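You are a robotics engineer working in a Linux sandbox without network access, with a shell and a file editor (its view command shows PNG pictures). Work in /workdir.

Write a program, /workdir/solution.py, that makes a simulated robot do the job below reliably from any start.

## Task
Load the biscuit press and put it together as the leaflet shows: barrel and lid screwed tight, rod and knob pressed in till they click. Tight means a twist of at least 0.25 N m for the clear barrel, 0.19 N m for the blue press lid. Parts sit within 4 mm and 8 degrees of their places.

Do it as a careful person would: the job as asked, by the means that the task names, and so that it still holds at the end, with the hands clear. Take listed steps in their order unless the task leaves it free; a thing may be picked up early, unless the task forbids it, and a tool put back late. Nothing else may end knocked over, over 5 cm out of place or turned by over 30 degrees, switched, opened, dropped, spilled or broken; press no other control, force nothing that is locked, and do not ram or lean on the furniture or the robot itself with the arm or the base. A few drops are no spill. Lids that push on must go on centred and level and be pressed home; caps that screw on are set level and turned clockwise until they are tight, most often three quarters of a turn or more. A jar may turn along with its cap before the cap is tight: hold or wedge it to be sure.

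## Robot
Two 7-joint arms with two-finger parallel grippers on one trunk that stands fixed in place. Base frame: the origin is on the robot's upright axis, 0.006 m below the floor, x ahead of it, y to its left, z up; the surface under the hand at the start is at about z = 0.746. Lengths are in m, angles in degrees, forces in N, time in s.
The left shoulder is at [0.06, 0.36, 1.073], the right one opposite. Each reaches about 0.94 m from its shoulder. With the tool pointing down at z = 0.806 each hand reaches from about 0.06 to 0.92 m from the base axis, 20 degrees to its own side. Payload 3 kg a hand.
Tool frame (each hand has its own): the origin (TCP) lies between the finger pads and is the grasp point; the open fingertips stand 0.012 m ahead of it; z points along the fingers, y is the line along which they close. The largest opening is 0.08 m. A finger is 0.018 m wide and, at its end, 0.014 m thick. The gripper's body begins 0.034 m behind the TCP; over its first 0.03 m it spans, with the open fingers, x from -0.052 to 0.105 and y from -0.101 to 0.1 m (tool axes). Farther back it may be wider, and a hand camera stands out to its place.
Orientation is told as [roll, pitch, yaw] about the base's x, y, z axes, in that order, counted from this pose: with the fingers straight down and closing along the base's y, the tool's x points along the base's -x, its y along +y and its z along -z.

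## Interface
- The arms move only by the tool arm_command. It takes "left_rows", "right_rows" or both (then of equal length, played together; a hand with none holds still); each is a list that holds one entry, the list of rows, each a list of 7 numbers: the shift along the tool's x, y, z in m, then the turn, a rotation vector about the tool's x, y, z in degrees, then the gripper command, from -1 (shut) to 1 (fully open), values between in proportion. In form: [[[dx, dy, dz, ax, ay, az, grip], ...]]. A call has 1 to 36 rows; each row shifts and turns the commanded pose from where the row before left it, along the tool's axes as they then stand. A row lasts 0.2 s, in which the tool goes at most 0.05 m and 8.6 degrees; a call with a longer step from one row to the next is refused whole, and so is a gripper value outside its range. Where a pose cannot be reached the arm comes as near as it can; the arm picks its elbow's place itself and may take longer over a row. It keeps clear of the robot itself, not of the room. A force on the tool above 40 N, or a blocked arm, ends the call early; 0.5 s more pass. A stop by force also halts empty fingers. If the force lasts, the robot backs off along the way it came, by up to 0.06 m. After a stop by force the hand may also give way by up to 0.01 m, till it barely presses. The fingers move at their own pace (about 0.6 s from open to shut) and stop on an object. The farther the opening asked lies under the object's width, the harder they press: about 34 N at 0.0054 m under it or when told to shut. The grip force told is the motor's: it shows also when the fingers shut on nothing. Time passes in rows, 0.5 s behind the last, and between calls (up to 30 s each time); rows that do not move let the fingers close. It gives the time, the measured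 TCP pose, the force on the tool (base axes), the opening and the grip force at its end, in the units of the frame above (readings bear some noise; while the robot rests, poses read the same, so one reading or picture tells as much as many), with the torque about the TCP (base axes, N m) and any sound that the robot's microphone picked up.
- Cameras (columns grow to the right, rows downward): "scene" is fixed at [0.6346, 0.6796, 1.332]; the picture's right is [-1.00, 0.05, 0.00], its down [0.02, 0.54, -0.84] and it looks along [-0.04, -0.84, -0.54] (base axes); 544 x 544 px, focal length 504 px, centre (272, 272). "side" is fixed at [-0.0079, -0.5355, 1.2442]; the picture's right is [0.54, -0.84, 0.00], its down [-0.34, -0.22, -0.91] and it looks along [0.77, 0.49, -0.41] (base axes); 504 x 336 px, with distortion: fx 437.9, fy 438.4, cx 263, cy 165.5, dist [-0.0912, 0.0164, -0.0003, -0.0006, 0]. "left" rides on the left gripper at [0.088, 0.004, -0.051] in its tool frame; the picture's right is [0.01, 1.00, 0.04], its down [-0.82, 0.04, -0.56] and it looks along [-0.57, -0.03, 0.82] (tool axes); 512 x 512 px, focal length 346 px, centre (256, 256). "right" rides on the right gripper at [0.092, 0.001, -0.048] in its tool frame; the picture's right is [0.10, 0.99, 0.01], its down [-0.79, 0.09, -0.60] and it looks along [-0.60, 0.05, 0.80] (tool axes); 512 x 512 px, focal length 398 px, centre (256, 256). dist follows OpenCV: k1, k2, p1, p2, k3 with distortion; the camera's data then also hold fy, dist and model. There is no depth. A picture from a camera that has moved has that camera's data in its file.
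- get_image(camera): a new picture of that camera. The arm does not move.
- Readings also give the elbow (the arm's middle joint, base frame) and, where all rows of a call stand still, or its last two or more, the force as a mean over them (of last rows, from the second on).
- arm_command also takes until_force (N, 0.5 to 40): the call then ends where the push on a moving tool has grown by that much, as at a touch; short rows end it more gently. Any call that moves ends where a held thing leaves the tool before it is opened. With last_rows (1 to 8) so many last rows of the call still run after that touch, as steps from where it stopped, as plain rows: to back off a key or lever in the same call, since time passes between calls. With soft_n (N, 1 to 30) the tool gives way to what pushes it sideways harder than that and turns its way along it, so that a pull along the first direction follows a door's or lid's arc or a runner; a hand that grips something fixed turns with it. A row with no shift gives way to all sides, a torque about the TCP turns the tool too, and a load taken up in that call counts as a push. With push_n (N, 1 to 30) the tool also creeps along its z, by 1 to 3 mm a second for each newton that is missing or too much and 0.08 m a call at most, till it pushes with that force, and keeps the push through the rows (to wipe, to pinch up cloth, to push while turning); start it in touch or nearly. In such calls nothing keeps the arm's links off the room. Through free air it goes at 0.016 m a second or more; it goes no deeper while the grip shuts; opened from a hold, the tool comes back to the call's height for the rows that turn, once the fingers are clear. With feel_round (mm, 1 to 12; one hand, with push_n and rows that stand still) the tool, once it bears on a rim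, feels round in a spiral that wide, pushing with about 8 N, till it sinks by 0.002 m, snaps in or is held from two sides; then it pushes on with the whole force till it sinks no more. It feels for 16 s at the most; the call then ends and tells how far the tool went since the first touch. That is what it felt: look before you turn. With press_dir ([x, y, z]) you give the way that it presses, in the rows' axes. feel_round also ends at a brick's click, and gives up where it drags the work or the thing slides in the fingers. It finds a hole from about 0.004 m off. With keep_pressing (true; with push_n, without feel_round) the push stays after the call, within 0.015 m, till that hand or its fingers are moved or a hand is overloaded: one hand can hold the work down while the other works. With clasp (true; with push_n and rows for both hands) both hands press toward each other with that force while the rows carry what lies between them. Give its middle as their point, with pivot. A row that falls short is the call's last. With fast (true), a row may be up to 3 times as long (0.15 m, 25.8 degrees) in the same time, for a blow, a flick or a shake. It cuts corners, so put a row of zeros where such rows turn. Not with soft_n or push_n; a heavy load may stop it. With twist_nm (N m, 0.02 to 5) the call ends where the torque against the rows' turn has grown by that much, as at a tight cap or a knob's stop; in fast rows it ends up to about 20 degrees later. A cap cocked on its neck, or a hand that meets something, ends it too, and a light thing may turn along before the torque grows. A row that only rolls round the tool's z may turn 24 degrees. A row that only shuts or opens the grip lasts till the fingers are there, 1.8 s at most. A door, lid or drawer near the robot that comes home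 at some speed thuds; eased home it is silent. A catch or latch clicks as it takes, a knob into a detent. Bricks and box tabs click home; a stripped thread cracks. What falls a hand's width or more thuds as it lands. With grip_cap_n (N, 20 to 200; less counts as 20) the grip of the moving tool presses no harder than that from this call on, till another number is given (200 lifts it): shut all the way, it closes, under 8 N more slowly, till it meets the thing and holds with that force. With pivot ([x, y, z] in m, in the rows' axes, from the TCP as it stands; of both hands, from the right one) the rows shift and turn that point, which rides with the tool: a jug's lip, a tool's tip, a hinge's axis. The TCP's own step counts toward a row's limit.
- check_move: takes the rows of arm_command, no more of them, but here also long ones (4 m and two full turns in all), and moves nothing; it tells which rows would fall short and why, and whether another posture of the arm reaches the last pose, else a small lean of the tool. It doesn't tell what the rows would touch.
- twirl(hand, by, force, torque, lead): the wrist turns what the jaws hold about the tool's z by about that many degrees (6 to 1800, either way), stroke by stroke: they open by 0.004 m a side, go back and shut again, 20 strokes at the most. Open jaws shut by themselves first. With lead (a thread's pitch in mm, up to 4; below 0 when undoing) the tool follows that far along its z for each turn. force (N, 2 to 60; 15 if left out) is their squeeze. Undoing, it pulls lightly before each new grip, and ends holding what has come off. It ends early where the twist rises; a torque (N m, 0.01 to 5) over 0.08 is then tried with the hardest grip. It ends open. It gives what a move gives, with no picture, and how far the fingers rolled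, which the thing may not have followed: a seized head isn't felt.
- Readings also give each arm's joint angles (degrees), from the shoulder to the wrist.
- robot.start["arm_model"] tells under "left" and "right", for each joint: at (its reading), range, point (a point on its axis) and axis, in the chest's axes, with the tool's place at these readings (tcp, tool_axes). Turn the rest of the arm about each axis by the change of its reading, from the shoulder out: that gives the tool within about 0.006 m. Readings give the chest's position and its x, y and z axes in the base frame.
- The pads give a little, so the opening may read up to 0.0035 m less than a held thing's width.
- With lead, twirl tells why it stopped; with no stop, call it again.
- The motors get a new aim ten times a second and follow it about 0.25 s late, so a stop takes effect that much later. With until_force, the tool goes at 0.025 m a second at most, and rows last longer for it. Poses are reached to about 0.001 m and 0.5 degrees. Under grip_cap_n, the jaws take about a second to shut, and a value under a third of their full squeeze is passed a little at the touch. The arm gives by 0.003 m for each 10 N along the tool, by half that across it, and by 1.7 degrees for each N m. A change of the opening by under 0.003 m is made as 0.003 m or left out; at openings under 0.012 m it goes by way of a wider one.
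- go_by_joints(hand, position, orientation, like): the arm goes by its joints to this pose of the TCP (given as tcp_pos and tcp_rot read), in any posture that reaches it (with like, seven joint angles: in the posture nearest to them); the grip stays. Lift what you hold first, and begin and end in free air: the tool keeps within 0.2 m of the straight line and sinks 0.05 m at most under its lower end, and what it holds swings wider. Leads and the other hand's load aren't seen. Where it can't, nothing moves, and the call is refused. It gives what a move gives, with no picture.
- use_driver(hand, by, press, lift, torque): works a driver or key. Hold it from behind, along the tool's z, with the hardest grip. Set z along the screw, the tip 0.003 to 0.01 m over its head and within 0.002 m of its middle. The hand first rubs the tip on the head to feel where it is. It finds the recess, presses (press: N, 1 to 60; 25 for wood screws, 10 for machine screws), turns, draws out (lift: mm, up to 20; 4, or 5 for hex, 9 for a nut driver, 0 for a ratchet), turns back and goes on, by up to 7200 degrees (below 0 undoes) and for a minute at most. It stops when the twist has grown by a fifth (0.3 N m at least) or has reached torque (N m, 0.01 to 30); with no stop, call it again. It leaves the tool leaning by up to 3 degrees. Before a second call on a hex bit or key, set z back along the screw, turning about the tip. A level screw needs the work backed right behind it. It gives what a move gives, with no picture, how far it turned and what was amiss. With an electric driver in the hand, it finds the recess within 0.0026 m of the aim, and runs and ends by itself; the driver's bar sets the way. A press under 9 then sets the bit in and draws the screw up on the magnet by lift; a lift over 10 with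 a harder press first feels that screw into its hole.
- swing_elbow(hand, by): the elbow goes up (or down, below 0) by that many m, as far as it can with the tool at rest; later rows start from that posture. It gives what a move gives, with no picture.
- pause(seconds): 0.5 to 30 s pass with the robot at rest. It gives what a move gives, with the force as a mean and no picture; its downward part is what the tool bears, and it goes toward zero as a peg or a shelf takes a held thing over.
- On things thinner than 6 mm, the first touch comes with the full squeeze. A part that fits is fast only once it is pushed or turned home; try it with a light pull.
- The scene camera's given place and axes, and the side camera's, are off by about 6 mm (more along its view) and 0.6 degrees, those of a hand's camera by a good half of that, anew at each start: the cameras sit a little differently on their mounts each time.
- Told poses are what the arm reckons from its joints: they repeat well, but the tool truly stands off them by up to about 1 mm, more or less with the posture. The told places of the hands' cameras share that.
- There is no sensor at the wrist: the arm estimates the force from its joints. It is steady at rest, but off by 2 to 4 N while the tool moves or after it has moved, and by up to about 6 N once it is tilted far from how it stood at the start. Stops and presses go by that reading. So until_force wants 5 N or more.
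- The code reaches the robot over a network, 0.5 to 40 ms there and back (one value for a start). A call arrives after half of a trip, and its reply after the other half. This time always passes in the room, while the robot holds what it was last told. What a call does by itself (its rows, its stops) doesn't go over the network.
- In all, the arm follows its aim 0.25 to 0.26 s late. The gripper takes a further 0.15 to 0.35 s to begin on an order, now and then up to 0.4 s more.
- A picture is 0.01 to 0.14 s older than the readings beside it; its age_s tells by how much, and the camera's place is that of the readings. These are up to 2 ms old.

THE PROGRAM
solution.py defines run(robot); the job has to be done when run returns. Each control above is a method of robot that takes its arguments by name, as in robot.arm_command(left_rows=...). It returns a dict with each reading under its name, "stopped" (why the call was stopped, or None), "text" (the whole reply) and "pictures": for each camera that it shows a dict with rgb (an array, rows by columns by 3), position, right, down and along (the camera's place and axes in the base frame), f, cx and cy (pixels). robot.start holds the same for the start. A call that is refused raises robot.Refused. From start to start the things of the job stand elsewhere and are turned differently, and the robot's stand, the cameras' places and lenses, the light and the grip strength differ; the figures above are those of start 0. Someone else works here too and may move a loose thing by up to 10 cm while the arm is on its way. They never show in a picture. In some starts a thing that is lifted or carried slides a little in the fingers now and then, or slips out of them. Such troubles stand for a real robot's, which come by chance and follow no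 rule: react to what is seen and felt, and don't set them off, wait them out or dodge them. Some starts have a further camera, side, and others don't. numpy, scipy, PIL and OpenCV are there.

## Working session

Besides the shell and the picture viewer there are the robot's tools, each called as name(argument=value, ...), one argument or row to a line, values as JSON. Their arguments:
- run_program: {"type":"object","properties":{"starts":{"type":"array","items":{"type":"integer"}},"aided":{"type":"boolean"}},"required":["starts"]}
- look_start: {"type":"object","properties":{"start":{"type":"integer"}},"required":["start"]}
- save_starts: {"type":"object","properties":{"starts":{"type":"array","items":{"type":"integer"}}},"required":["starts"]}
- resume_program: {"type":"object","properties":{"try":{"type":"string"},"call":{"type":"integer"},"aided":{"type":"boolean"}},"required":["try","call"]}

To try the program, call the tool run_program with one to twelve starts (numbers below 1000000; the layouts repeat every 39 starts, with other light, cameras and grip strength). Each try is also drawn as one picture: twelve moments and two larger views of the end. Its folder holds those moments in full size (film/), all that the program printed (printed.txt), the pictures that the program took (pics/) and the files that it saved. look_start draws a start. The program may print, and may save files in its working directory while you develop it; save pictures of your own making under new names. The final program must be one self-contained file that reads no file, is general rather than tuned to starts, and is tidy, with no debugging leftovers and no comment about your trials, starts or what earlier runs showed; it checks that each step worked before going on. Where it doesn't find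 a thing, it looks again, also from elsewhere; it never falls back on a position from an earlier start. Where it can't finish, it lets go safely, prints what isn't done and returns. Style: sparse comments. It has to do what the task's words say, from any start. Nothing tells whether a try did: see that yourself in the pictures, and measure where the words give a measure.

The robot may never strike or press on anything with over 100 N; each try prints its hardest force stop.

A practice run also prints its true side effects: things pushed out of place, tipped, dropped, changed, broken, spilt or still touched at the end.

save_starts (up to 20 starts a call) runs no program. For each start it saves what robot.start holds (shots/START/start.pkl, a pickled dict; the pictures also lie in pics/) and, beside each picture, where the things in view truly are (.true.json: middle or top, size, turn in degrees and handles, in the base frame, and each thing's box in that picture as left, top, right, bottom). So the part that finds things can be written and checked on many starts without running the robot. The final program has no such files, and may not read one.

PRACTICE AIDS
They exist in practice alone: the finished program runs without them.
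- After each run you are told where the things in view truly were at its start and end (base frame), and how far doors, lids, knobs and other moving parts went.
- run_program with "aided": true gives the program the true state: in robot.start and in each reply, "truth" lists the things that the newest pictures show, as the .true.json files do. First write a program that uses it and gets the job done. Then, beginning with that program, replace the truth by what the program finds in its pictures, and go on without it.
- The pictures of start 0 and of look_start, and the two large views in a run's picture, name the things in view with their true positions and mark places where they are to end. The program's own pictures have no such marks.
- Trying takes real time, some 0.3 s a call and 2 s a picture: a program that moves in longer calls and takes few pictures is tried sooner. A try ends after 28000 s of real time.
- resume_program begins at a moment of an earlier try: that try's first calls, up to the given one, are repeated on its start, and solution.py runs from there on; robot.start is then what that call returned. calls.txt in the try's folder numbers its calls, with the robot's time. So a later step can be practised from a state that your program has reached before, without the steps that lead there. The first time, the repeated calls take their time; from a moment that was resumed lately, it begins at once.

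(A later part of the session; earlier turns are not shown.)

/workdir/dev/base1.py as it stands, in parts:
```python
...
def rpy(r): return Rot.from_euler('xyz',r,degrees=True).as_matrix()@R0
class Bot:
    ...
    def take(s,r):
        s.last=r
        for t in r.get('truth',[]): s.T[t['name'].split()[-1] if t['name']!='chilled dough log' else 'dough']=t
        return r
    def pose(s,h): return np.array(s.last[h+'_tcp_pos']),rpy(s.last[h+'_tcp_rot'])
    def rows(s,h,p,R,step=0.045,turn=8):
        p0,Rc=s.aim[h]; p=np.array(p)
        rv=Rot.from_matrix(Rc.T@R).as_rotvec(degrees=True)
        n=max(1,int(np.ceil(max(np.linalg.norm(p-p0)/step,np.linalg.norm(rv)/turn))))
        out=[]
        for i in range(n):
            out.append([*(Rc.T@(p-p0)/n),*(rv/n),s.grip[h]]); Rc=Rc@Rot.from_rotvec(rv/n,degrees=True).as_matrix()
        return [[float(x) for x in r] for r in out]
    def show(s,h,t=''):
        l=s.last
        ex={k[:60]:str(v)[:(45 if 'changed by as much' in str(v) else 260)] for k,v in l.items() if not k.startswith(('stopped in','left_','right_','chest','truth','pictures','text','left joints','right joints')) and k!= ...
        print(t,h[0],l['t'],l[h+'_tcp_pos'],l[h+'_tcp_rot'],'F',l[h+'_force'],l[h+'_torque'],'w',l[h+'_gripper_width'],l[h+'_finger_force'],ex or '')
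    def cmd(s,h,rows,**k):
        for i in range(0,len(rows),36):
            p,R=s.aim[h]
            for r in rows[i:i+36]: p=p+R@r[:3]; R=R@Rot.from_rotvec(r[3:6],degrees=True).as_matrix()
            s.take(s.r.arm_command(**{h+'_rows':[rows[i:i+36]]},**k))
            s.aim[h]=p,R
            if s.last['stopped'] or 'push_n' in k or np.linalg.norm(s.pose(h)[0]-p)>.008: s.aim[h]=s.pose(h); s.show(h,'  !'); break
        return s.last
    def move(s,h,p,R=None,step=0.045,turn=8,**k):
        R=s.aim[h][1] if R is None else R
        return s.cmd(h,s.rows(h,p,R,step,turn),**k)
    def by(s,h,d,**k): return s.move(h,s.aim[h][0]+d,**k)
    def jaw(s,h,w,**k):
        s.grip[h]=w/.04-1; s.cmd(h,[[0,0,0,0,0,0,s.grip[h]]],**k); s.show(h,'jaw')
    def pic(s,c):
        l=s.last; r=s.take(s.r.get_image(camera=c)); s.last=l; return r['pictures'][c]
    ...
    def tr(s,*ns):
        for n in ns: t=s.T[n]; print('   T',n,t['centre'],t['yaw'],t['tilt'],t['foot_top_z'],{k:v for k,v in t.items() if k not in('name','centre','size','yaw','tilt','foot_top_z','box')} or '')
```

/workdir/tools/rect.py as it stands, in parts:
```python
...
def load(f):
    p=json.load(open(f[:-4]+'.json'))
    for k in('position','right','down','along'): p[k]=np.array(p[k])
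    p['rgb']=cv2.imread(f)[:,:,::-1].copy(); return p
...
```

resume_program(
  try="008_start16",
  call=108,
  aided=true,
)

```text
start 16: the program ran to its end; ended at 240 s after 106 calls; force stops 0; side effects: none; picture: runs/016_start16/film.png
truly, at the start (base frame, m): press foot middle [0.724, 0.113, 0.751], turned -169.0 degrees; star disc middle [0.715, 0.332, 0.771], turned 99.0 degrees; chilled dough log middle [0.577, 0.252, 0.779], turned 159.0 degrees; white piston middle [0.751, -0.004, 0.753], turned 1.0 degrees; red dosing collar middle [0.818, 0.127, 0.748], turned 150.0 degrees; black cross handle middle [0.611, -0.076, 0.746], turned 46.0 degrees; clear barrel middle [0.62, 0.064, 0.763], turned 179.0 degrees; piston rod middle [0.71, 0.259, 0.789], turned 79.0 degrees; blue press lid middle [0.625, -0.228, 0.752], turned -152.0 degrees; blue end knob middle [0.846, 0.197, 0.748], turned 145.0 degrees; parts holder middle [0.711, 0.299, 0.754], turned -92.0 degrees; biscuit chimney middle [0.73, 0.545, 0.757], turned -101.0 degrees
truly, at the end (base frame, m): press foot middle [0.504, -0.033, 0.751], turned 72.0 degrees; star disc middle [0.504, -0.033, 0.752], turned 0.0 degrees; chilled dough log middle [0.579, 0.252, 0.779], turned 159.0 degrees; white piston middle [0.504, -0.032, 0.768], turned -3.0 degrees; red dosing collar middle [0.818, 0.127, 0.748], turned 150.0 degrees; black cross handle middle [0.611, -0.076, 0.746], turned 46.0 degrees; clear barrel middle [0.504, -0.033, 0.804], turned 168.0 degrees; piston rod middle [0.504, -0.032, 0.814], turned 72.0 degrees; blue press lid middle [0.625, -0.228, 0.752], turned -152.0 degrees; blue end knob middle [0.846, 0.197, 0.748], turned 145.0 degrees
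0.3] F [-0.6, -2.0, -0.7] [0.06, 0.09, 0.04] w 0.0078 39.8 
   T rod [0.503, -0.032, 0.861] 81.0 0 [0.814, 0.907] 
   T piston [0.505, -0.033, 0.768] 0.0 0 [0.754, 0.782] 
   T dough [0.579, 0.252, 0.779] 159.0 0 [0.738, 0.819] 
 l 233.0 [0.5038, -0.0325, 0.8922] [0.1, 0.0, -20.3] F [-0.1, -2.2, -1.9] [0.08, 0.09, 0.06] w 0.0078 40.2 
   T rod [0.503, -0.032, 0.859] 81.0 0 [0.812, 0.906] 
   T piston [0.505, -0.033, 0.768] 0.0 0 [0.754, 0.782] 
   T dough [0.579, 0.252, 0.779] 159.0 0 [0.738, 0.819] 
 l 233.8 [0.5039, -0.0324, 0.8905] [0.1, 0.0, -20.3] F [-1.9, -2.5, -0.7] [0.1, -0.13, 0.05] w 0.0078 40.0 
   T rod [0.503, -0.032, 0.857] 81.0 0 [0.811, 0.904] 
   T piston [0.505, -0.033, 0.768] 0.0 0 [0.754, 0.782] 
   T dough [0.579, 0.252, 0.779] 159.0 0 [0.738, 0.819] 
 l 234.5 [0.504, -0.0323, 0.888] [0.1, 0.0, -20.3] F [-0.3, -1.4, -0.3] [0.01, 0.04, 0.05] w 0.0078 39.8 
   T rod [0.503, -0.032, 0.855] 81.0 0 [0.808, 0.901] 
   T piston [0.505, -0.033, 0.768] 0.0 0 [0.754, 0.782] 
   T dough [0.579, 0.252, 0.779] 159.0 0 [0.738, 0.819] 
 l 235.3 [0.504, -0.0326, 0.8864] [0.1, 0.0, -20.3] F [-1.4, 0.2, -0.6] [-0.15, -0.04, 0.03] w 0.0078 39.7 
   T rod [0.504, -0.032, 0.853] 81.0 0 [0.807, 0.9] 
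   T piston [0.505, -0.033, 0.768] 0.0 0 [0.754, 0.782] 
   T dough [0.579, 0.252, 0.779] 159.0 0 [0.738, 0.819] 
 l 236.1 [0.5043, -0.0325, 0.8846] [0.1, 0.0, -20.3] F [-2.6, -0.6, -1.2] [-0.09, -0.2, 0.05] w 0.0078 40.1 
   T rod [0.504, -0.032, 0.851] 81.0 0 [0.805, 0.898] 
   T piston [0.505, -0.033, 0.768] 0.0 0 [0.754, 0.782] 
   T dough [0.579, 0.252, 0.779] 159.0 0 [0.738, 0.819] 
 l 236.8 [0.5041, -0.0323, 0.8823] [0.1, 0.0, -20.3] F [-1.9, -0.5, -1.6] [-0.1, -0.18, 0.01] w 0.0078 40.5 
   T rod [0.504, -0.032, 0.849] 81.0 0 [0.802, 0.896] 
   T piston [0.505, -0.033, 0.768] 0.0 0 [0.754, 0.782] 
   T dough [0.579, 0.252, 0.779] 159.0 0 [0.738, 0.819] 
 l 237.6 [0.5039, -0.0323, 0.8801] [0.1, 0.0, -20.3] F [-0.9, 0.6, -1.9] [-0.19, -0.07, 0.04] w 0.0078 39.6 
   T rod [0.503, -0.032, 0.847] 81.0 0 [0.8, 0.893] 
   T piston [0.505, -0.033, 0.768] 0.0 0 [0.754, 0.782] 
   T dough [0.579, 0.252, 0.779] 159.0 0 [0.738, 0.819] 
jaw l 238.8 [0.504, -0.0323, 0.8801] [0.1, 0.0, -20.3] F [-0.8, 0.7, -1.2] [-0.21, -0.07, 0.04] w 0.0399 0.1 
   T rod [0.504, -0.032, 0.814] 72.0 0 [0.767, 0.86] 
   T piston [0.504, -0.032, 0.768] -3.0 0 [0.754, 0.782] 
   T dough [0.579, 0.252, 0.779] 159.0 0 [0.738, 0.819] 
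   T foot [0.504, -0.033, 0.751] 72.0 0 [0.738, 0.764]
```

```bash
cd /workdir && head -30 runs/016_start16/printed.txt | cut -c1-300
```

```text
  ! l 146.6 [0.4998, -0.0298, 0.8593] [0.0, 0.2, -179.9] F [-0.3, 0.0, -1.6] [-0.04, 0.06, -0.06] w 0.0603 0.1 
jaw l 147.7 [0.4999, -0.0297, 0.8595] [0.0, 0.2, -179.9] F [-0.9, -0.3, -0.9] [0.02, -0.01, -0.05] w 0.0704 0.1 
jaw l 152.8 [0.5042, -0.0335, 0.8388] [-0.2, 0.1, -110.2] F [-0.9, -1.7, -0.5] [0.15, -0.07, 0.06] w 0.0482 39.9 
jaw l 153.9 [0.5042, -0.0335, 0.8388] [-0.2, 0.1, -110.1] F [-0.9, -1.7, -0.6] [0.13, -0.05, 0.06] w 0.0701 0.2 
jaw l 158.4 [0.5043, -0.033, 0.8389] [0.0, 0.3, -19.9] F [-1.5, 1.1, -2.4] [-0.2, 0.02, 0.1] w 0.0482 39.7 
jaw l 159.6 [0.5043, -0.033, 0.8389] [0.0, 0.3, -19.9] F [-1.6, 1.0, -2.5] [-0.17, 0.03, 0.09] w 0.0701 0.1 
jaw l 165.1 [0.578, 0.2514, 0.9685] [-0.2, -0.2, -110.2] F [-1.0, 0.7, -0.5] [-0.22, -0.1, -0.02] w 0.0701 0.1 
  ! l 168.2 [0.5779, 0.2515, 0.8155] [-0.2, -0.2, -110.2] F [-3.1, -0.8, -0.1] [0.01, -0.27, 0.06] w 0.0336 4.6 {'stopped': 'stopped in row 1 (left hand): the held thing left the tool; the commanded pose is now the measured one'}
jaw l 168.2 [0.5779, 0.2515, 0.8155] [-0.2, -0.2, -110.2] F [-3.1, -0.8, -0.1] [0.01, -0.27, 0.06] w 0.0336 4.6 {'stopped': 'stopped in row 1 (left hand): the held thing left the tool; the commanded pose is now the measured one'}
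   T dough [0.579, 0.252, 0.779] 159.0 0 [0.738, 0.819] 
 l 178.6 [0.5044, -0.0335, 0.8708] [0.2, 0.2, -20.1] F [-1.1, 0.8, -0.5] [-0.24, -0.06, 0.14] w 0.0365 0.0 
jaw l 179.9 [0.5044, -0.0335, 0.8708] [0.2, 0.2, -20.1] F [-1.3, 1.0, -0.8] [-0.26, -0.07, 0.14] w 0.0596 0.0 
   T dough [0.579, 0.252, 0.779] 159.0 0 [0.738, 0.819] 
   T barrel [0.504, -0.033, 0.804] 168.0 0 [0.754, 0.855] 
jaw l 185.7 [0.7515, -0.004, 0.908] [-0.2, 0.0, -110.0] F [-0.1, -2.5, 0.4] [0.18, 0.09, 0.05] w 0.0496 0.1 
jaw l 189.2 [0.752, -0.0038, 0.7688] [0.0, 0.0, -110.0] F [-0.4, -2.3, -1.3] [0.07, 0.01, 0.0] w 0.0199 39.7 
jaw l 190.3 [0.752, -0.0038, 0.7688] [0.0, 0.0, -110.0] F [-0.4, -2.3, -1.5] [0.07, 0.0, 0.0] w 0.0498 0.0 
jaw l 195.0 [0.7517, -0.0042, 0.7693] [0.0, 0.0, -19.7] F [-2.1, -0.7, -1.9] [-0.07, -0.18, 0.03] w 0.02 40.1 
   T piston [0.504, -0.033, 0.891] 0.0 0 [0.877, 0.905] 
  ! l 202.7 [0.5046, -0.0333, 0.8672] [0.0, 0.0, -19.7] F [-2.0, -0.4, -0.6] [-0.13, -0.19, 0.12] w 0.0199 39.6 {'stopped': 'stopped in row 16 (left hand): the force on t'}
 l 202.7 [0.5046, -0.0333, 0.8672] [0.0, 0.0, -19.7] F [-2.0, -0.4, -0.6] [-0.13, -0.19, 0.12] w 0.0199 39.6 {'stopped': 'stopped in row 16 (left hand): the force on t'}
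jaw l 203.8 [0.5046, -0.0332, 0.8671] [0.0, 0.0, -19.7] F [-2.1, -0.6, -0.5] [-0.11, -0.19, 0.13] w 0.0498 0.0 
   T piston [0.505, -0.033, 0.768] 0.0 0 [0.754, 0.782] 
jaw l 208.7 [0.711, 0.2589, 0.9678] [0.0, 0.1, -20.5] F [-1.2, -0.4, -0.6] [-0.04, -0.03, -0.05] w 0.0399 0.0 
jaw l 212.1 [0.7107, 0.2586, 0.8222] [0.0, 0.1, -20.5] F [-1.7, 0.3, -0.8] [-0.15, -0.13, 0.02] w 0.008 39.8 
   T rod [0.503, -0.032, 0.935] 80.0 0 [0.888, 0.981] 
 l 219.2 [0.5037, -0.0329, 0.9283] [0.1, 0.0, -20.3] F [-0.7, -2.2, -1.4] [0.06, -0.03, 0.08] w 0.008 40.3 
   T rod [0.503, -0.032, 0.895] 80.0 0 [0.849, 0.942] 
   T piston [0.505, -0.033, 0.768] 0.0 0 [0.754, 0.782] 
 l 220.0 [0.5039, -0.033, 0.9265] [0.1, 0.0, -20.3] F [-1.4, -1.2, 0.3] [-0.07, -0.1, 0.05] w 0.0078 40.0 
```

```bash
cd /workdir && cat dev/base1.py > solution.py; cat >> solution.py <<'EOF'
def D(y): return rpy([0,0,y])
def run(robot):
    b=Bot(robot); h='left'; zt=.738; b.pic('scene')
    A=np.array([.5038,-.0331,zt])
    b.cmd(h,[[0,0,-.04,0,0,0,.5]]); b.aim[h]=b.pose(h); b.jaw(h,.07)
    b.move(h,A+Z*.2,D(-110)); b.pic(h)
    def pick(n,dz,w,up,y=(-110,-20),shut=0,**k):
        c=b.c(n); c[2]=b.T[n]['foot_top_z'][1]
        b.move(h,[*b.aim[h][0][:2],zt+up]); b.move(h,[*c[:2],zt+up],D(y[0])); b.jaw(h,w); b.move(h,c+Z*.06); b.move(h,c+Z*dz)
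        if y[0]!=y[1]: b.jaw(h,0,**k); b.jaw(h,w); b.move(h,c+Z*dz,D(y[1]))
        b.jaw(h,shut,**k)
        if shut:
            for i in range(5):
                if b.last['stopped']: b.grip[h]=b.last['left_gripper_width']/.04-1
                b.cmd(h,[[0,0,0,0,0,0,b.grip[h]]]*4); b.show(h)
                if b.last['left_finger_force']>1.3 and not b.last['stopped']: break
                if b.last['left_finger_force']<=1.3: b.jaw(h,b.last['left_gripper_width']-.0032)
        b.move(h,[*c[:2],zt+up]); b.move(h,A+Z*up,D(-20)); b.pic(h); b.tr(n)
    pick('dough',-.008,.07,.23,y=(-110,-110),shut=.036); b.move(h,A+Z*.205); b.move(h,A+Z*.133,until_force=6,step=.003); b.show(h); b.jaw(h,.06); b.move(h,A+Z*.2); b.pic(h); b.tr('dough','barrel')
    if abs(b.c('dough')[1]-A[1])>.01: return
    pick('piston',.002,.05,.17); b.move(h,A+Z*.155); b.move(h,A+Z*.125,until_force=6,step=.002); b.show(h); b.jaw(h,.05); b.move(h,A+Z*.2); b.pic(h); b.tr('piston')
    pick('rod',-.014,.04,.23,y=(-20,-20)); b.move(h,A+Z*.212); b.move(h,A+Z*.19,step=.002); b.show(h); b.pic(h); b.tr('rod','piston')
    for i in range(20):
        b.by(h,-Z*.003); b.show(h); b.pic(h); print([b.T[n]['foot_top_z'] for n in('rod','piston','dough')])
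        if b.last['left_force'][2]>30 or 'click' in b.last['text']: print(b.last['text']); break
    b.jaw(h,.04); b.move(h,A+Z*.27); b.pic(h); b.tr('rod','piston','dough','foot')
EOF
```

```text
(no output)
```

resume_program(
  try="008_start16",
  call=108,
  aided=true,
)

```text
start 16: the program ran to its end; ended at 225 s after 84 calls; force stops 0; side effects: none; picture: runs/017_start16/film.png
truly, at the start (base frame, m): press foot middle [0.724, 0.113, 0.751], turned -169.0 degrees; star disc middle [0.715, 0.332, 0.771], turned 99.0 degrees; chilled dough log middle [0.577, 0.252, 0.779], turned 159.0 degrees; white piston middle [0.751, -0.004, 0.753], turned 1.0 degrees; red dosing collar middle [0.818, 0.127, 0.748], turned 150.0 degrees; black cross handle middle [0.611, -0.076, 0.746], turned 46.0 degrees; clear barrel middle [0.62, 0.064, 0.763], turned 179.0 degrees; piston rod middle [0.71, 0.259, 0.789], turned 79.0 degrees; blue press lid middle [0.625, -0.228, 0.752], turned -152.0 degrees; blue end knob middle [0.846, 0.197, 0.748], turned 145.0 degrees; parts holder middle [0.711, 0.299, 0.754], turned -92.0 degrees; biscuit chimney middle [0.73, 0.545, 0.757], turned -101.0 degrees
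truly, at the end (base frame, m): press foot middle [0.504, -0.033, 0.751], turned 73.0 degrees; star disc middle [0.504, -0.033, 0.752], turned 0.0 degrees; chilled dough log middle [0.503, -0.032, 0.782], turned -111.0 degrees; white piston middle [0.504, -0.034, 0.824], turned 0.0 degrees; red dosing collar middle [0.818, 0.127, 0.748], turned 150.0 degrees; black cross handle middle [0.611, -0.076, 0.746], turned 46.0 degrees; clear barrel middle [0.504, -0.033, 0.804], turned 168.0 degrees; piston rod middle [0.504, -0.034, 0.869], turned 81.0 degrees; blue press lid middle [0.625, -0.228, 0.752], turned -152.0 degrees; blue end knob middle [0.846, 0.197, 0.748], turned 145.0 degrees
 [0.743, 0.824]]
 l 216.8 [0.5043, -0.0336, 0.9035] [-0.2, 0.0, -20.1] F [-0.1, 0.3, 8.4] [-0.09, 0.06, 0.07] w 0.0078 40.1 
[[0.824, 0.917], [0.811, 0.839], [0.742, 0.823]]
 l 217.6 [0.5043, -0.0336, 0.9008] [-0.1, 0.1, -20.1] F [-1.3, 1.5, 11.4] [-0.03, 0.1, 0.1] w 0.0078 40.3 
[[0.821, 0.914], [0.808, 0.836], [0.74, 0.821]]
 l 218.3 [0.5049, -0.0339, 0.8984] [-0.2, 0.1, -20.2] F [-2.5, -0.3, 11.2] [0.03, -0.05, 0.07] w 0.0078 40.1 
[[0.819, 0.912], [0.805, 0.834], [0.739, 0.82]]
 l 219.1 [0.5046, -0.0337, 0.8956] [-0.2, -0.1, -20.1] F [-1.4, -0.4, 11.4] [0.07, -0.11, 0.08] w 0.0078 39.7 
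[[0.816, 0.909], [0.803, 0.831], [0.738, 0.819]]
 l 219.9 [0.5047, -0.034, 0.893] [-0.2, -0.1, -20.1] F [-1.5, 1.3, 13.7] [-0.1, -0.05, 0.03] w 0.0078 40.0 
[[0.814, 0.907], [0.8, 0.829], [0.737, 0.818]]
 l 220.7 [0.5047, -0.0338, 0.8909] [-0.2, -0.1, -20.1] F [-2.6, 0.3, 12.6] [-0.04, -0.08, 0.0] w 0.0078 40.1 
[[0.811, 0.905], [0.798, 0.827], [0.735, 0.817]]
  ! l 221.4 [0.5059, -0.0352, 0.8963] [-0.1, -0.4, -20.1] F [-4.5, 3.2, 30.7] [0.09, 0.08, -0.03] w 0.0078 40.0 {'heard': 'snap'}
 l 221.4 [0.5059, -0.0352, 0.8963] [-0.1, -0.4, -20.1] F [-4.5, 3.2, 30.7] [0.09, 0.08, -0.03] w 0.0078 40.0 {'heard': 'snap'}
[[0.817, 0.911], [0.805, 0.834], [0.739, 0.82]]
t: 221.4
left_tcp_pos: [0.5059, -0.0352, 0.8963]
left_tcp_rot: [-0.1, -0.4, -20.1]
left_force: [-4.5, 3.2, 30.7]
left_torque: [0.09, 0.08, -0.03]
left_gripper_width: 0.0078
left_finger_force: 40.0
left_joint angles: [26.0, 22.2, 15.9, 117.3, -9.1, 41.2, 27.5]
left_elbow: [0.223, 0.2551, 1.3361]
right_tcp_pos: [0.4005, -0.4996, 1.0506]
right_tcp_rot: [0.0, 0.0, -0.1]
right_force: [-0.2, 0.7, 1.4]
right_torque: [0.05, 0.08, -0.16]
right_gripper_width: 0.0799
right_finger_force: 0.1
right_joint angles: [-7.9, -31.5, -13.8, 151.9, -8.3, 59.2, -15.3]
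right_elbow: [-0.0391, -0.3659, 1.3839]
left joints allow a turn about the tool's z of: [270.0, -100.0]
chest position: [-0.0004, 0.0002, 1.073]
chest axes: [[1.0, 0.0, 0.0006], [0.0, 1.0, -0.0001], [-0.0006, 0.0001, 1.0]]
heard: snap
jaw l 223.9 [0.5064, -0.0349, 0.9018] [-0.1, -0.5, -20.1] F [-1.8, -1.4, -1.1] [0.04, -0.1, -0.05] w 0.0399 0.1 
  ! l 225.0 [0.503, -0.0315, 0.9922] [0.0, 0.2, -20.1] F [0.7, 0.3, -1.1] [-0.11, 0.23, 0.01] w 0.0399 0.1 
   T rod [0.504, -0.034, 0.869] 81.0 0 [0.822, 0.915] 
   T piston [0.504, -0.034, 0.824] 0.0 0 [0.81, 0.838] 
   T dough [0.503, -0.032, 0.782] -111.0 0 [0.741, 0.822] 
   T foot [0.504, -0.033, 0.751] 73.0 0 [0.738, 0.764]
```

```bash
cd /workdir && head -52 runs/017_start16/printed.txt | cut -c1-220; ls runs/017_start16/pics runs/017_start16/film
```

```text
  ! l 146.6 [0.4997, -0.03, 0.8599] [0.0, 0.2, -179.9] F [-0.3, -0.1, -1.3] [-0.03, 0.07, -0.06] w 0.0603 0.1 
jaw l 147.7 [0.5001, -0.03, 0.8595] [0.0, -0.3, -179.9] F [-0.7, -0.8, -1.9] [0.03, -0.02, -0.04] w 0.0704 0.1 
jaw l 153.5 [0.5786, 0.2513, 0.9684] [-0.1, 0.0, -110.0] F [-0.3, -0.2, -1.2] [-0.1, -0.05, 0.03] w 0.0704 0.0 
  ! l 156.8 [0.5779, 0.2515, 0.8114] [-0.1, 0.0, -110.0] F [-2.2, 1.1, -1.5] [-0.14, -0.14, 0.08] w 0.0354 2.2 {'stopped': 'stopped in row 1 (left hand): the held thing left the tool; the commanded pose is now the measur
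jaw l 156.8 [0.5779, 0.2515, 0.8114] [-0.1, 0.0, -110.0] F [-2.2, 1.1, -1.5] [-0.14, -0.14, 0.08] w 0.0354 2.2 {'stopped': 'stopped in row 1 (left hand): the held thing left the tool; the commanded pose is now the measur
 l 158.1 [0.5779, 0.2515, 0.8114] [-0.1, 0.0, -110.0] F [-2.3, 1.1, -1.6] [-0.15, -0.11, 0.08] w 0.0354 1.9 
   T dough [0.504, -0.033, 0.934] -111.0 0 [0.893, 0.975] 
 l 168.6 [0.5042, -0.0333, 0.8705] [0.1, 0.1, -19.9] F [-0.1, -2.2, -1.8] [0.16, 0.04, 0.01] w 0.0354 2.4 
jaw l 169.7 [0.5042, -0.0331, 0.8711] [0.1, 0.1, -19.9] F [-0.1, -1.7, -2.0] [0.12, 0.03, 0.0] w 0.0603 0.1 
   T dough [0.504, -0.033, 0.794] -111.0 0 [0.754, 0.835] 
   T barrel [0.504, -0.033, 0.804] 168.0 0 [0.754, 0.855] 
jaw l 175.4 [0.7509, -0.004, 0.9076] [0.1, -0.2, -110.0] F [-1.4, -0.5, -1.3] [-0.24, -0.04, 0.12] w 0.0504 0.2 
jaw l 179.2 [0.7514, -0.0045, 0.7694] [0.2, -0.1, -110.0] F [-1.4, -1.6, -1.3] [-0.07, -0.08, 0.14] w 0.0199 40.3 
jaw l 180.3 [0.7514, -0.0045, 0.7694] [0.2, -0.1, -110.0] F [-1.5, -1.6, -1.3] [-0.06, -0.06, 0.15] w 0.0498 0.2 
jaw l 184.9 [0.7519, -0.0042, 0.7694] [0.0, -0.3, -19.8] F [0.4, -1.6, -0.9] [-0.05, 0.1, 0.13] w 0.0199 39.4 
   T piston [0.504, -0.033, 0.892] 1.0 0 [0.878, 0.906] 
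  ! l 192.6 [0.5041, -0.0327, 0.8672] [0.0, -0.3, -19.8] F [-0.9, -2.0, 0.5] [0.1, -0.01, 0.09] w 0.0199 40.0 {'stopped': 'stopped in row 16 (left hand): the force on t'}
 l 192.6 [0.5041, -0.0327, 0.8672] [0.0, -0.3, -19.8] F [-0.9, -2.0, 0.5] [0.1, -0.01, 0.09] w 0.0199 40.0 {'stopped': 'stopped in row 16 (left hand): the force on t'}
jaw l 193.7 [0.5041, -0.0326, 0.8671] [0.0, -0.3, -19.8] F [-1.1, -1.8, -0.4] [0.09, -0.05, 0.09] w 0.0498 0.0 
   T piston [0.504, -0.033, 0.849] 0.0 0 [0.835, 0.863] 
jaw l 198.7 [0.7112, 0.2578, 0.9671] [-0.2, 0.2, -20.1] F [-1.3, -0.5, -0.8] [-0.01, 0.09, 0.05] w 0.0399 0.2 
jaw l 202.0 [0.7105, 0.2584, 0.8216] [-0.2, 0.2, -20.1] F [-0.7, 0.0, 0.7] [-0.12, 0.03, 0.17] w 0.0078 40.4 
   T rod [0.504, -0.033, 0.935] 81.0 0 [0.888, 0.982] 
 l 209.2 [0.5043, -0.033, 0.9283] [-0.2, 0.2, -20.1] F [-2.1, -0.7, -0.5] [-0.05, -0.08, -0.04] w 0.0078 39.8 
   T rod [0.504, -0.033, 0.896] 81.0 0 [0.849, 0.942] 
   T piston [0.504, -0.033, 0.849] 0.0 0 [0.835, 0.863] 
 l 209.9 [0.5047, -0.0331, 0.9265] [-0.2, 0.1, -20.1] F [-1.4, -0.6, 0.9] [-0.09, -0.02, -0.05] w 0.0078 39.9 
[[0.847, 0.94], [0.833, 0.862], [0.753, 0.834]]
 l 210.7 [0.5048, -0.0331, 0.9232] [-0.2, 0.2, -20.1] F [-3.7, 1.0, -0.8] [-0.23, -0.33, -0.05] w 0.0078 39.8 
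[[0.844, 0.937], [0.83, 0.859], [0.752, 0.833]]
 l 211.5 [0.5044, -0.0333, 0.9206] [-0.2, 0.2, -20.1] F [-1.4, 0.2, 2.6] [-0.07, -0.04, 0.0] w 0.0078 39.8 
[[0.841, 0.934], [0.828, 0.856], [0.75, 0.831]]
 l 212.2 [0.5044, -0.0331, 0.9177] [-0.2, 0.2, -20.1] F [-1.2, -1.1, 2.2] [0.02, -0.11, 0.04] w 0.0078 40.6 
[[0.838, 0.931], [0.825, 0.853], [0.749, 0.83]]
 l 213.0 [0.5044, -0.0331, 0.9152] [-0.2, 0.2, -20.1] F [-1.6, -0.3, 2.7] [0.06, -0.08, 0.04] w 0.0078 39.9 
[[0.836, 0.929], [0.823, 0.851], [0.748, 0.829]]
 l 213.8 [0.5042, -0.0332, 0.9131] [-0.1, 0.2, -20.1] F [-1.8, 0.7, 5.0] [0.0, -0.06, 0.02] w 0.0078 40.0 
[[0.834, 0.927], [0.82, 0.849], [0.746, 0.828]]
 l 214.5 [0.5046, -0.0335, 0.9111] [-0.1, 0.2, -20.1] F [-0.9, 0.4, 5.6] [0.03, 0.09, 0.02] w 0.0078 39.9 
[[0.832, 0.925], [0.818, 0.847], [0.745, 0.827]]
 l 215.3 [0.5045, -0.0338, 0.9088] [-0.1, 0.2, -20.1] F [-2.6, 0.5, 7.9] [0.03, -0.02, 0.04] w 0.0078 40.0 
[[0.829, 0.922], [0.816, 0.844], [0.744, 0.825]]
 l 216.1 [0.5047, -0.0337, 0.9065] [-0.2, 0.1, -20.1] F [-1.9, -0.6, 9.0] [0.01, 0.05, 0.04] w 0.0078 39.7 
[[0.827, 0.92], [0.813, 0.842], [0.743, 0.824]]
 l 216.8 [0.5043, -0.0336, 0.9035] [-0.2, 0.0, -20.1] F [-0.1, 0.3, 8.4] [-0.09, 0.06, 0.07] w 0.0078 40.1 
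[[0.824, 0.917], [0.811, 0.839], [0.742, 0.823]]
 l 217.6 [0.5043, -0.0336, 0.9008] [-0.1, 0.1, -20.1] F [-1.3, 1.5, 11.4] [-0.03, 0.1, 0.1] w 0.0078 40.3 
[[0.821, 0.914], [0.808, 0.836], [0.74, 0.821]]
 l 218.3 [0.5049, -0.0339, 0.8984] [-0.2, 0.1, -20.2] F [-2.5, -0.3, 11.2] [0.03, -0.05, 0.07] w 0.0078 40.1 
[[0.819, 0.912], [0.805, 0.834], [0.739, 0.82]]
 l 219.1 [0.5046, -0.0337, 0.8956] [-0.2, -0.1, -20.1] F [-1.4, -0.4, 11.4] [0.07, -0.11, 0.08] w 0.0078 39.7 
[[0.816, 0.909], [0.803, 0.831], [0.738, 0.819]]
runs/017_start16/film:
00_144s.png
01_146s.png
02_154s.png
03_154s.png
04_163s.png
05_174s.png
06_185s.png
07_195s.png
08_205s.png
09_205s.png
10_217s.png
11_225s.png

runs/017_start16/pics:
137_scene.json
137_scene.png
141_left.json
141_left.png
152_left.json
152_left.png
158_left.json
158_left.png
172_left.json
172_left.png
178_left.json
178_left.png
188_left.json
188_left.png
191_left.json
191_left.png
193_left.json
193_left.png
195_left.json
195_left.png
197_left.json
197_left.png
199_left.json
199_left.png
201_left.json
201_left.png
203_left.json
203_left.png
205_left.json
205_left.png
207_left.json
207_left.png
209_left.json
209_left.png
212_left.json
212_left.png
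214_left.json
214_left.png
216_left.json
216_left.png
218_left.json
218_left.png
220_left.json
220_left.png
222_left.json
222_left.png
224_left.json
224_left.png
227_left.json
227_left.png
```

View /workdir/runs/017_start16/film.png

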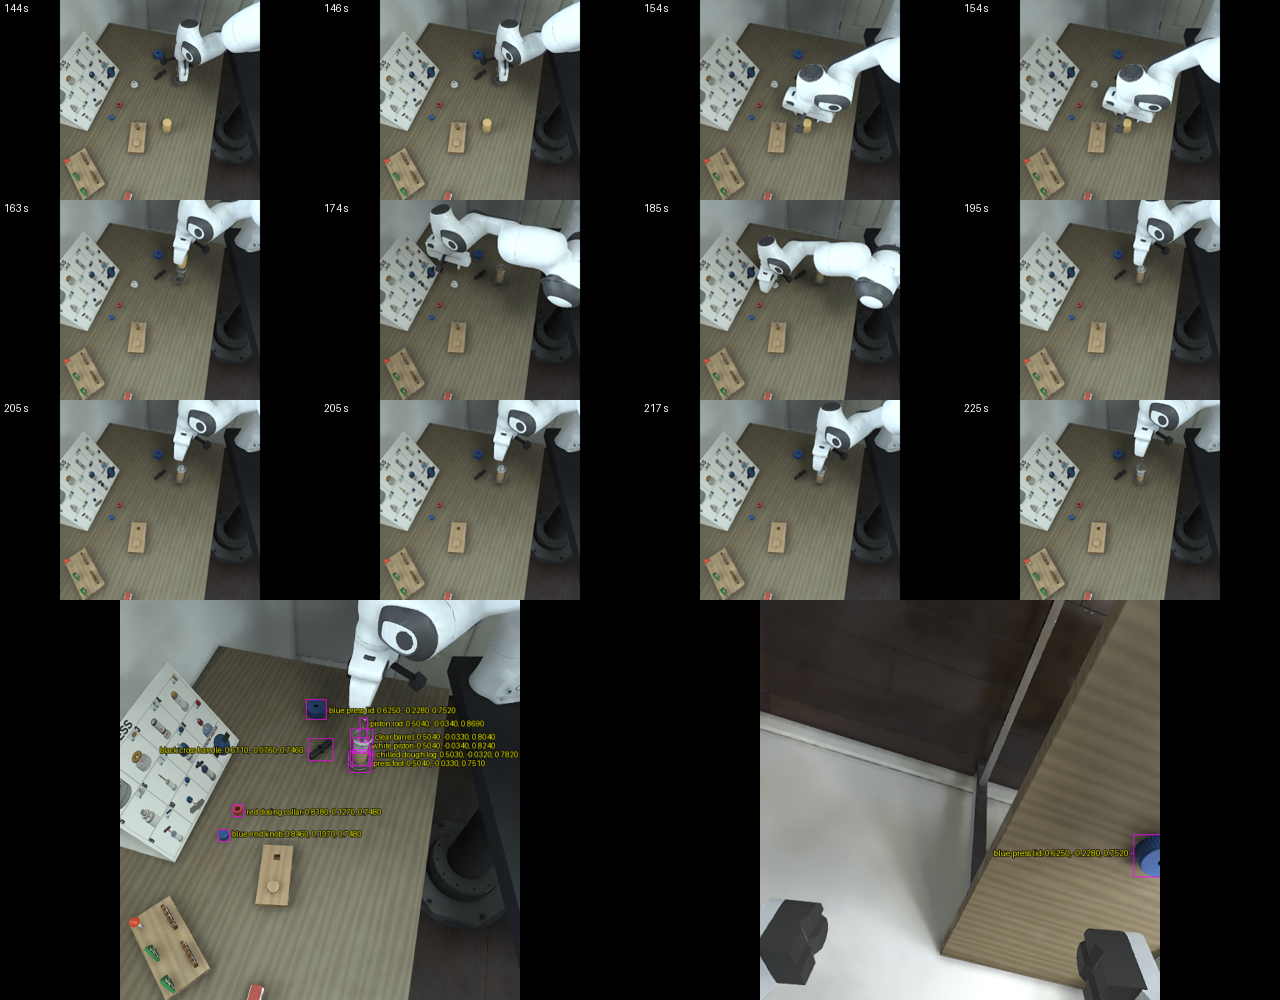

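```bash
cd /workdir && cat dev/base1.py > solution.py; cat >> solution.py <<'EOF'
def D(y): return rpy([0,0,y])
def run(robot):
    b=Bot(robot); h='left'; b.pic('scene'); zt=b.T['piston']['foot_top_z'][0]
    b.move('right',[.4,-.5,1.05])
    show=b.show; b.show=lambda *a:0
    def pick(n,dz,w,up,y=(-110,-20),shut=0,lift=True,**k):
        c=b.c(n); c[2]=b.T[n]['foot_top_z'][1]
        b.move(h,[*b.aim[h][0][:2],zt+up]); b.move(h,[*c[:2],zt+up],D(y[0])); b.jaw(h,w); b.move(h,c+Z*.06); b.move(h,c+Z*dz)
        if y[0]!=y[1]: b.jaw(h,0,**k); b.jaw(h,w); b.move(h,c+Z*dz,D(y[1]))
        b.jaw(h,shut,**k)
        if not lift: b.jaw(h,w)
        b.move(h,[*c[:2],zt+up])
        return np.array([*c[:2],zt])
    def press(a,c):
        for i in range(30):
            b.by(h,-Z*.0007); l=b.last; b.pic(h); print(l['left_tcp_pos'][2],l['left_force'][2],l.get('heard'),[b.T[n]['foot_top_z'] for n in(a,c)])
            if b.last['left_force'][2]>32: break
    A=pick('piston',.002,.05,.13,lift=False)
    pick('rod',-.014,.04,.15,y=(-20,-20)); b.move(h,A+Z*.15); b.move(h,A+Z*.112); b.move(h,A+Z*.094,step=.002)
    press('rod','piston')
    b.by(h,Z*.008); b.jaw(h,.04); b.move(h,A+Z*.17); b.pic(h); b.tr('rod','piston')
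    pick('knob',-.003,.05,.15); b.move(h,A+Z*.15); b.move(h,A+Z*.125); b.move(h,A+Z*.1,step=.001,until_force=5); b.by(h,Z*.002)
    press('knob','rod')
    b.by(h,Z*.008); b.jaw(h,.04); b.move(h,A+Z*.17); b.pic(h); b.tr('rod','piston','knob')
EOF
```

```text
(no output)
```

run_program(
  starts=[16],
  aided=true,
)

```text
start 16: the program ran to its end; ended at 105 s after 165 calls; force stops 0; side effects: none; picture: runs/018_start16/film.png
truly, at the start (base frame, m): press foot middle [0.724, 0.113, 0.751], turned -169.0 degrees; star disc middle [0.715, 0.332, 0.771], turned 99.0 degrees; chilled dough log middle [0.577, 0.252, 0.779], turned 159.0 degrees; white piston middle [0.751, -0.004, 0.753], turned 1.0 degrees; red dosing collar middle [0.818, 0.127, 0.748], turned 150.0 degrees; black cross handle middle [0.611, -0.076, 0.746], turned 46.0 degrees; clear barrel middle [0.62, 0.064, 0.763], turned 179.0 degrees; piston rod middle [0.71, 0.259, 0.789], turned 79.0 degrees; blue press lid middle [0.625, -0.228, 0.752], turned -152.0 degrees; blue end knob middle [0.846, 0.197, 0.748], turned 145.0 degrees; parts holder middle [0.711, 0.299, 0.754], turned -92.0 degrees; biscuit chimney middle [0.73, 0.545, 0.757], turned -101.0 degrees
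truly, at the end (base frame, m): press foot middle [0.724, 0.113, 0.751], turned -169.0 degrees; star disc middle [0.715, 0.332, 0.771], turned 99.0 degrees; chilled dough log middle [0.577, 0.252, 0.779], turned 159.0 degrees; white piston middle [0.754, -0.005, 0.753], turned 0.0 degrees; red dosing collar middle [0.818, 0.127, 0.748], turned 150.0 degrees; black cross handle middle [0.611, -0.076, 0.746], turned 46.0 degrees; clear barrel middle [0.62, 0.064, 0.763], turned 179.0 degrees; piston rod middle [0.754, -0.005, 0.797], turned 81.0 degrees; blue press lid middle [0.625, -0.228, 0.752], turned -152.0 degrees; blue end knob middle [0.754, -0.005, 0.844], turned 144.0 degrees; press leaflet middle [0.984, 0.056, 0.861], turned -106.0 degrees; parts holder middle [0.711, 0.299, 0.754], turned -92.0 degrees
 None [[0.752, 0.845], [0.738, 0.767]]
0.8312 15.9 None [[0.751, 0.845], [0.738, 0.767]]
0.8304 16.4 snap [[0.751, 0.844], [0.738, 0.767]]
0.8304 17.0 None [[0.751, 0.844], [0.738, 0.767]]
0.8304 18.4 None [[0.751, 0.844], [0.738, 0.767]]
0.8303 19.0 None [[0.751, 0.844], [0.738, 0.767]]
0.8303 18.5 None [[0.751, 0.844], [0.738, 0.767]]
0.8303 20.1 None [[0.751, 0.844], [0.738, 0.767]]
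0.8303 21.6 None [[0.751, 0.844], [0.738, 0.767]]
0.8304 23.4 None [[0.751, 0.844], [0.738, 0.767]]
0.8304 23.1 None [[0.751, 0.844], [0.738, 0.767]]
0.8304 24.6 None [[0.751, 0.844], [0.738, 0.767]]
0.8303 24.2 None [[0.751, 0.844], [0.738, 0.767]]
0.8303 25.7 None [[0.751, 0.844], [0.738, 0.767]]
0.8302 26.8 None [[0.751, 0.844], [0.738, 0.767]]
   T rod [0.754, -0.005, 0.797] 81.0 0 [0.751, 0.844] 
   T piston [0.754, -0.005, 0.753] 0.0 0 [0.738, 0.767] 
0.8665 -0.1 None [[0.843, 0.863], [0.751, 0.844]]
0.8666 -0.3 None [[0.843, 0.863], [0.751, 0.844]]
0.8659 1.1 None [[0.842, 0.862], [0.751, 0.844]]
0.8647 1.2 None [[0.841, 0.861], [0.751, 0.844]]
0.8642 0.5 None [[0.841, 0.861], [0.751, 0.844]]
0.8634 -0.3 None [[0.84, 0.86], [0.751, 0.844]]
0.8634 -0.3 None [[0.84, 0.86], [0.751, 0.844]]
0.8624 0.4 None [[0.839, 0.859], [0.751, 0.844]]
0.8613 -0.2 None [[0.838, 0.858], [0.751, 0.844]]
0.8602 -0.2 None [[0.837, 0.857], [0.751, 0.844]]
0.8602 -0.2 None [[0.837, 0.857], [0.751, 0.844]]
0.8592 -0.6 None [[0.836, 0.856], [0.751, 0.844]]
0.8584 0.3 None [[0.835, 0.855], [0.751, 0.844]]
0.8583 2.0 None [[0.835, 0.855], [0.751, 0.844]]
0.8583 2.5 None [[0.835, 0.855], [0.751, 0.844]]
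0.8582 3.9 None [[0.835, 0.855], [0.751, 0.844]]
0.8582 4.1 None [[0.835, 0.855], [0.751, 0.844]]
0.8583 5.6 None [[0.835, 0.855], [0.751, 0.844]]
0.8583 7.5 None [[0.835, 0.855], [0.751, 0.844]]
0.8582 8.9 None [[0.835, 0.855], [0.751, 0.844]]
0.8582 8.3 None [[0.835, 0.855], [0.751, 0.844]]
0.8582 9.7 None [[0.835, 0.855], [0.751, 0.844]]
0.8582 9.7 None [[0.835, 0.855], [0.751, 0.844]]
0.8581 11.5 None [[0.835, 0.855], [0.751, 0.844]]
0.8581 13.1 None [[0.835, 0.855], [0.751, 0.844]]
0.858 14.9 None [[0.835, 0.854], [0.751, 0.844]]
0.8579 14.7 None [[0.834, 0.854], [0.751, 0.844]]
0.8579 16.5 None [[0.834, 0.854], [0.751, 0.844]]
0.8579 16.4 None [[0.834, 0.854], [0.751, 0.844]]
0.8568 16.4 snap [[0.834, 0.854], [0.751, 0.844]]
   T rod [0.754, -0.005, 0.797] 81.0 0 [0.751, 0.844] 
   T piston [0.754, -0.005, 0.753] 0.0 0 [0.738, 0.767] 
   T knob [0.754, -0.005, 0.844] 144.0 0 [0.834, 0.853]
```

```bash
cd /workdir && head -20 runs/018_start16/printed.txt | cut -c1-220
```

```text
0.8317 -1.7 None [[0.752, 0.845], [0.738, 0.767]]
0.8316 0.6 None [[0.752, 0.845], [0.738, 0.767]]
0.8316 1.1 None [[0.752, 0.845], [0.738, 0.767]]
0.8315 3.1 None [[0.752, 0.845], [0.738, 0.767]]
0.8315 4.9 None [[0.752, 0.845], [0.738, 0.767]]
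0.8315 4.7 None [[0.752, 0.845], [0.738, 0.767]]
0.8315 6.2 None [[0.752, 0.845], [0.738, 0.767]]
0.8315 7.5 None [[0.752, 0.845], [0.738, 0.767]]
0.8314 7.6 None [[0.752, 0.845], [0.738, 0.767]]
0.8313 9.0 None [[0.752, 0.845], [0.738, 0.767]]
0.8313 9.9 None [[0.752, 0.845], [0.738, 0.767]]
0.8313 10.3 None [[0.752, 0.845], [0.738, 0.767]]
0.8313 11.7 None [[0.752, 0.845], [0.738, 0.767]]
0.8312 12.9 None [[0.752, 0.845], [0.738, 0.767]]
0.8313 13.1 None [[0.752, 0.845], [0.738, 0.767]]
0.8313 14.6 None [[0.752, 0.845], [0.738, 0.767]]
0.8312 15.9 None [[0.751, 0.845], [0.738, 0.767]]
0.8304 16.4 snap [[0.751, 0.844], [0.738, 0.767]]
0.8304 17.0 None [[0.751, 0.844], [0.738, 0.767]]
0.8304 18.4 None [[0.751, 0.844], [0.738, 0.767]]
```

```bash
cd /workdir && python3 -c "
import pickle,json
s=pickle.load(open('shots/16/start.pkl','rb'))
print([k for k in s])
m=s['arm_model']
for h in m:
    print(h)
    v=m[h]
    if isinstance(v,dict):
        for k,x in v.items():
            if isinstance(x,list) and x and isinstance(x[0],dict):
                for j in x: print('   ',j)
            else: print('  ',k,x)
    else: print(v)
print({k:(v if k!='rgb' else v.shape) for k,v in s['pictures']['left'].items()})
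print(s['text'][:3000])
"; cat tools/rect.py tools/tab.py tools/mont.py
```

```text
['stopped', 'text', 't', 'left_tcp_pos', 'left_tcp_rot', 'left_force', 'left_torque', 'left_gripper_width', 'left_finger_force', 'left_joint angles', 'left_elbow', 'right_tcp_pos', 'right_tcp_rot', 'right_force', 'right_torque', 'right_gripper_width', 'right_finger_force', 'right_joint angles', 'right_elbow', 'chest position', 'chest axes', 'pictures', 'arm_model']
left
   at [5.7, -8.38, 5.03, 132.03, 0.88, 56.31, 10.15]
   range [[-164.0, 164.0], [-99.0, 99.0], [-164.0, 164.0], [6.0, 174.0], [-164.0, 164.0], [-33.0, 179.0], [-209.0, 119.0]]
   point [[0.06, 0.36, 0.0], [0.06, 0.36, 0.0], [0.0142, 0.3646, 0.3126], [0.0944, 0.3493, 0.3246], [0.4537, 0.2834, 0.1803], [0.4537, 0.2834, 0.1803], [0.5403, 0.2679, 0.0733]]
   axis [[0.0, 0.0, -1.0], [0.0993, 0.9951, 0.0], [0.145, -0.0145, -0.9893], [0.1852, 0.9826, 0.0128], [-0.8191, 0.1472, 0.5545], [0.1769, 0.9842, 0.0], [-0.0002, 0.0, 1.0]]
   slides [False, False, False, False, False, False, False]
   tcp [0.5403, 0.2679, -0.0267]
   tool_axes [[-1.0, 0.0007, -0.0002], [0.0007, 1.0, 0.0], [0.0002, 0.0, -1.0]]
right
   at [10.5, 12.61, 4.87, 114.05, -1.33, 53.39, 16.08]
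   range [[-164.0, 164.0], [-99.0, 99.0], [-164.0, 164.0], [6.0, 174.0], [-164.0, 164.0], [-33.0, 179.0], [-209.0, 119.0]]
   point [[0.06, -0.36, 0.0], [0.06, -0.36, 0.0], [0.1278, -0.3474, 0.3084], [0.2054, -0.3259, 0.2904], [0.5495, -0.229, 0.1276], [0.5495, -0.229, 0.1276], [0.634, -0.2047, 0.0206]]
   axis [[0.0, 0.0, 1.0], [-0.1822, 0.9833, 0.0], [0.2147, 0.0398, 0.9759], [-0.263, 0.9646, 0.0185], [0.7714, 0.2218, -0.5964], [-0.2763, 0.9611, -0.0001], [-0.0001, -0.0001, -1.0]]
   slides [False, False, False, False, False, False, False]
   tcp [0.634, -0.2047, -0.0794]
   tool_axes [[-1.0, 0.0007, 0.0001], [0.0007, 1.0, -0.0001], [-0.0001, -0.0001, -1.0]]
{'position': array([0.4557, 0.2636, 1.0949]), 'right': array([-0.0631,  0.998 , -0.0051]), 'down': array([0.8702, 0.0575, 0.4894]), 'along': array([ 0.4887,  0.0264, -0.8721]), 'f': 398.9, 'cx': 256.0, 'cy': 256.0, 'age_s': 0.037, 'rgb': (512, 512, 3)}
t: 0.0
left_tcp_pos: [0.5405, 0.2676, 1.0463]
left_tcp_rot: [0.0, 0.0, -0.1]
left_force: [0.0, 0.0, 0.0]
left_torque: [0.0, 0.0, 0.0]
left_gripper_width: 0.0799
left_finger_force: 0.1
left_joint angles: [5.7, -8.4, 5.0, 132.0, 0.9, 56.3, 10.1]
left_elbow: [0.0949, 0.349, 1.3979]
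right_tcp_pos: [0.634, -0.2051, 0.9936]
right_tcp_rot: [0.0, 0.0, -0.1]
right_force: [0.0, 0.0, 0.0]
right_torque: [0.0, 0.0, 0.0]
right_gripper_width: 0.0799
right_finger_force: 0.0
right_joint angles: [10.5, 12.6, 4.9, 114.1, -1.3, 53.4, 16.1]
right_elbow: [0.205, -0.326, 1.3629]
chest position: [0.0001, 0.0, 1.0729]
chest axes: [[1.0, -0.0005, 0.0], [0.0005, 1.0, 0.0], [0.0, 0.0, 1.0]]
import cv2,json,numpy as np
def load(f):
    p=json.load(open(f[:-4]+'.json'))
    for k in('position','right','down','along'): p[k]=np.array(p[k])
    p['rgb']=cv2.imread(f)[:,:,::-1].copy(); return p
def proj(p,X):
    X=X-p['position']; d=X@p['along']; return np.stack([p['cx']+p['f']*(X@p['right'])/d,p['cy']+p['f']*(X@p['down'])/d],-1)
def rect(p,c,half=.03,n=300,u=(1,0,0),v=(0,-1,0)):
    g=(np.arange(n)+.5)/n*2*half-half
    X=np.array(c)+g[None,:,None]*np.array(u)+g[:,None,None]*np.array(v); m=(proj(p,X)-.5).astype(np.float32)
    return cv2.remap(p['rgb'],m[...,0],m[...,1],cv2.INTER_CUBIC)[:,:,::-1].copy()
import json,glob,pickle,numpy as np
def truth(s):
    d={}
    for f in glob.glob(f'shots/{s}/pics/*.true.json'):
        for t in json.load(open(f))['things']: d.setdefault(t['name'],t)
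    return d
if __name__=='__main__':
    al={}
    for s in range(39):
        d=truth(s)
        for n,t in d.items(): al.setdefault(n,[]).append((s,t))
    for n,l in al.items():
        print('==',n,len(l))
        for s,t in l: print(s,t['centre'],t['size'],t['yaw'],t['tilt'],t['foot_top_z'],{k:v for k,v in t.items() if k not in('name','centre','size','yaw','tilt','foot_top_z','box')} or '')
import sys,cv2,numpy as np
def mont(files,out,cols=3,size=None):
    ims=[cv2.imread(f) if isinstance(f,str) else f for f in files]
    if size is None: size=max(max(i.shape[:2]) for i in ims)
    o=[]
    for f,i in zip(files,ims):
        s=size/max(i.shape[:2]); i=cv2.resize(i,None,fx=s,fy=s,interpolation=cv2.INTER_AREA if s<1 else cv2.INTER_CUBIC)
        c=np.zeros((size,size,3),np.uint8); c[:i.shape[0],:i.shape[1]]=i[:size,:size]
        if isinstance(f,str): cv2.putText(c,f[-32:],(4,14),0,0.45,(0,255,255),1)
        o.append(c)
    while len(o)%cols:o.append(np.zeros_like(o[0]))
    cv2.imwrite(out,np.vstack([np.hstack(o[i:i+cols]) for i in range(0,len(o),cols)]))
if __name__=='__main__':
    mont(sys.argv[4:],sys.argv[1],int(sys.argv[2]),int(sys.argv[3]))
```

```bash
cd /workdir && cat dev/base1.py > solution.py; cat >> solution.py <<'EOF'
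def run(robot):
    b=Bot(robot); H=('left','right'); cam={}
    for h in H:
        p=robot.start['pictures'][h]; t,R=b.pose(h); cam[h]=R.T@(p['position']-t),R.T@p['along']
    def view(h,c,lean,yaw):
        o,a=cam[h]; R=rpy([0,np.degrees(np.arctan2(-a[0],a[2]))-lean,yaw]); return np.array(c)-R@o,R
    out=[]
    def both(g):
        rs={h:b.rows(h,*g[h]) for h in H}; n=max(map(len,rs.values()))+1
        for h in H: rs[h]+=[[0,0,0,0,0,0,1]]*(n-len(rs[h])); b.aim[h]=g[h]
        b.take(robot.arm_command(**{h+'_rows':[rs[h]] for h in H}))
        for h in H:
            if np.linalg.norm(b.pose(h)[0]-g[h][0])>.005: b.show(h)
    for x,lean,yl,yr in((.66,5,.40,-.13),(.66,5,.13,-.40),(.42,12,.13,-.40),(.42,12,.40,-.13)):
        both({'left':view('left',[x,yl,1.17],lean,0),'right':view('right',[x,yr,1.17],lean,0)})
        for h in H: p=b.pic(h); out.append(dict(hand=h,tcp=b.pose(h),**{k:v for k,v in p.items() if k!='rgb'}))
    pickle.dump((out,b.T),open('survey.pkl','wb'))
EOF
```

```text
(no output)
```

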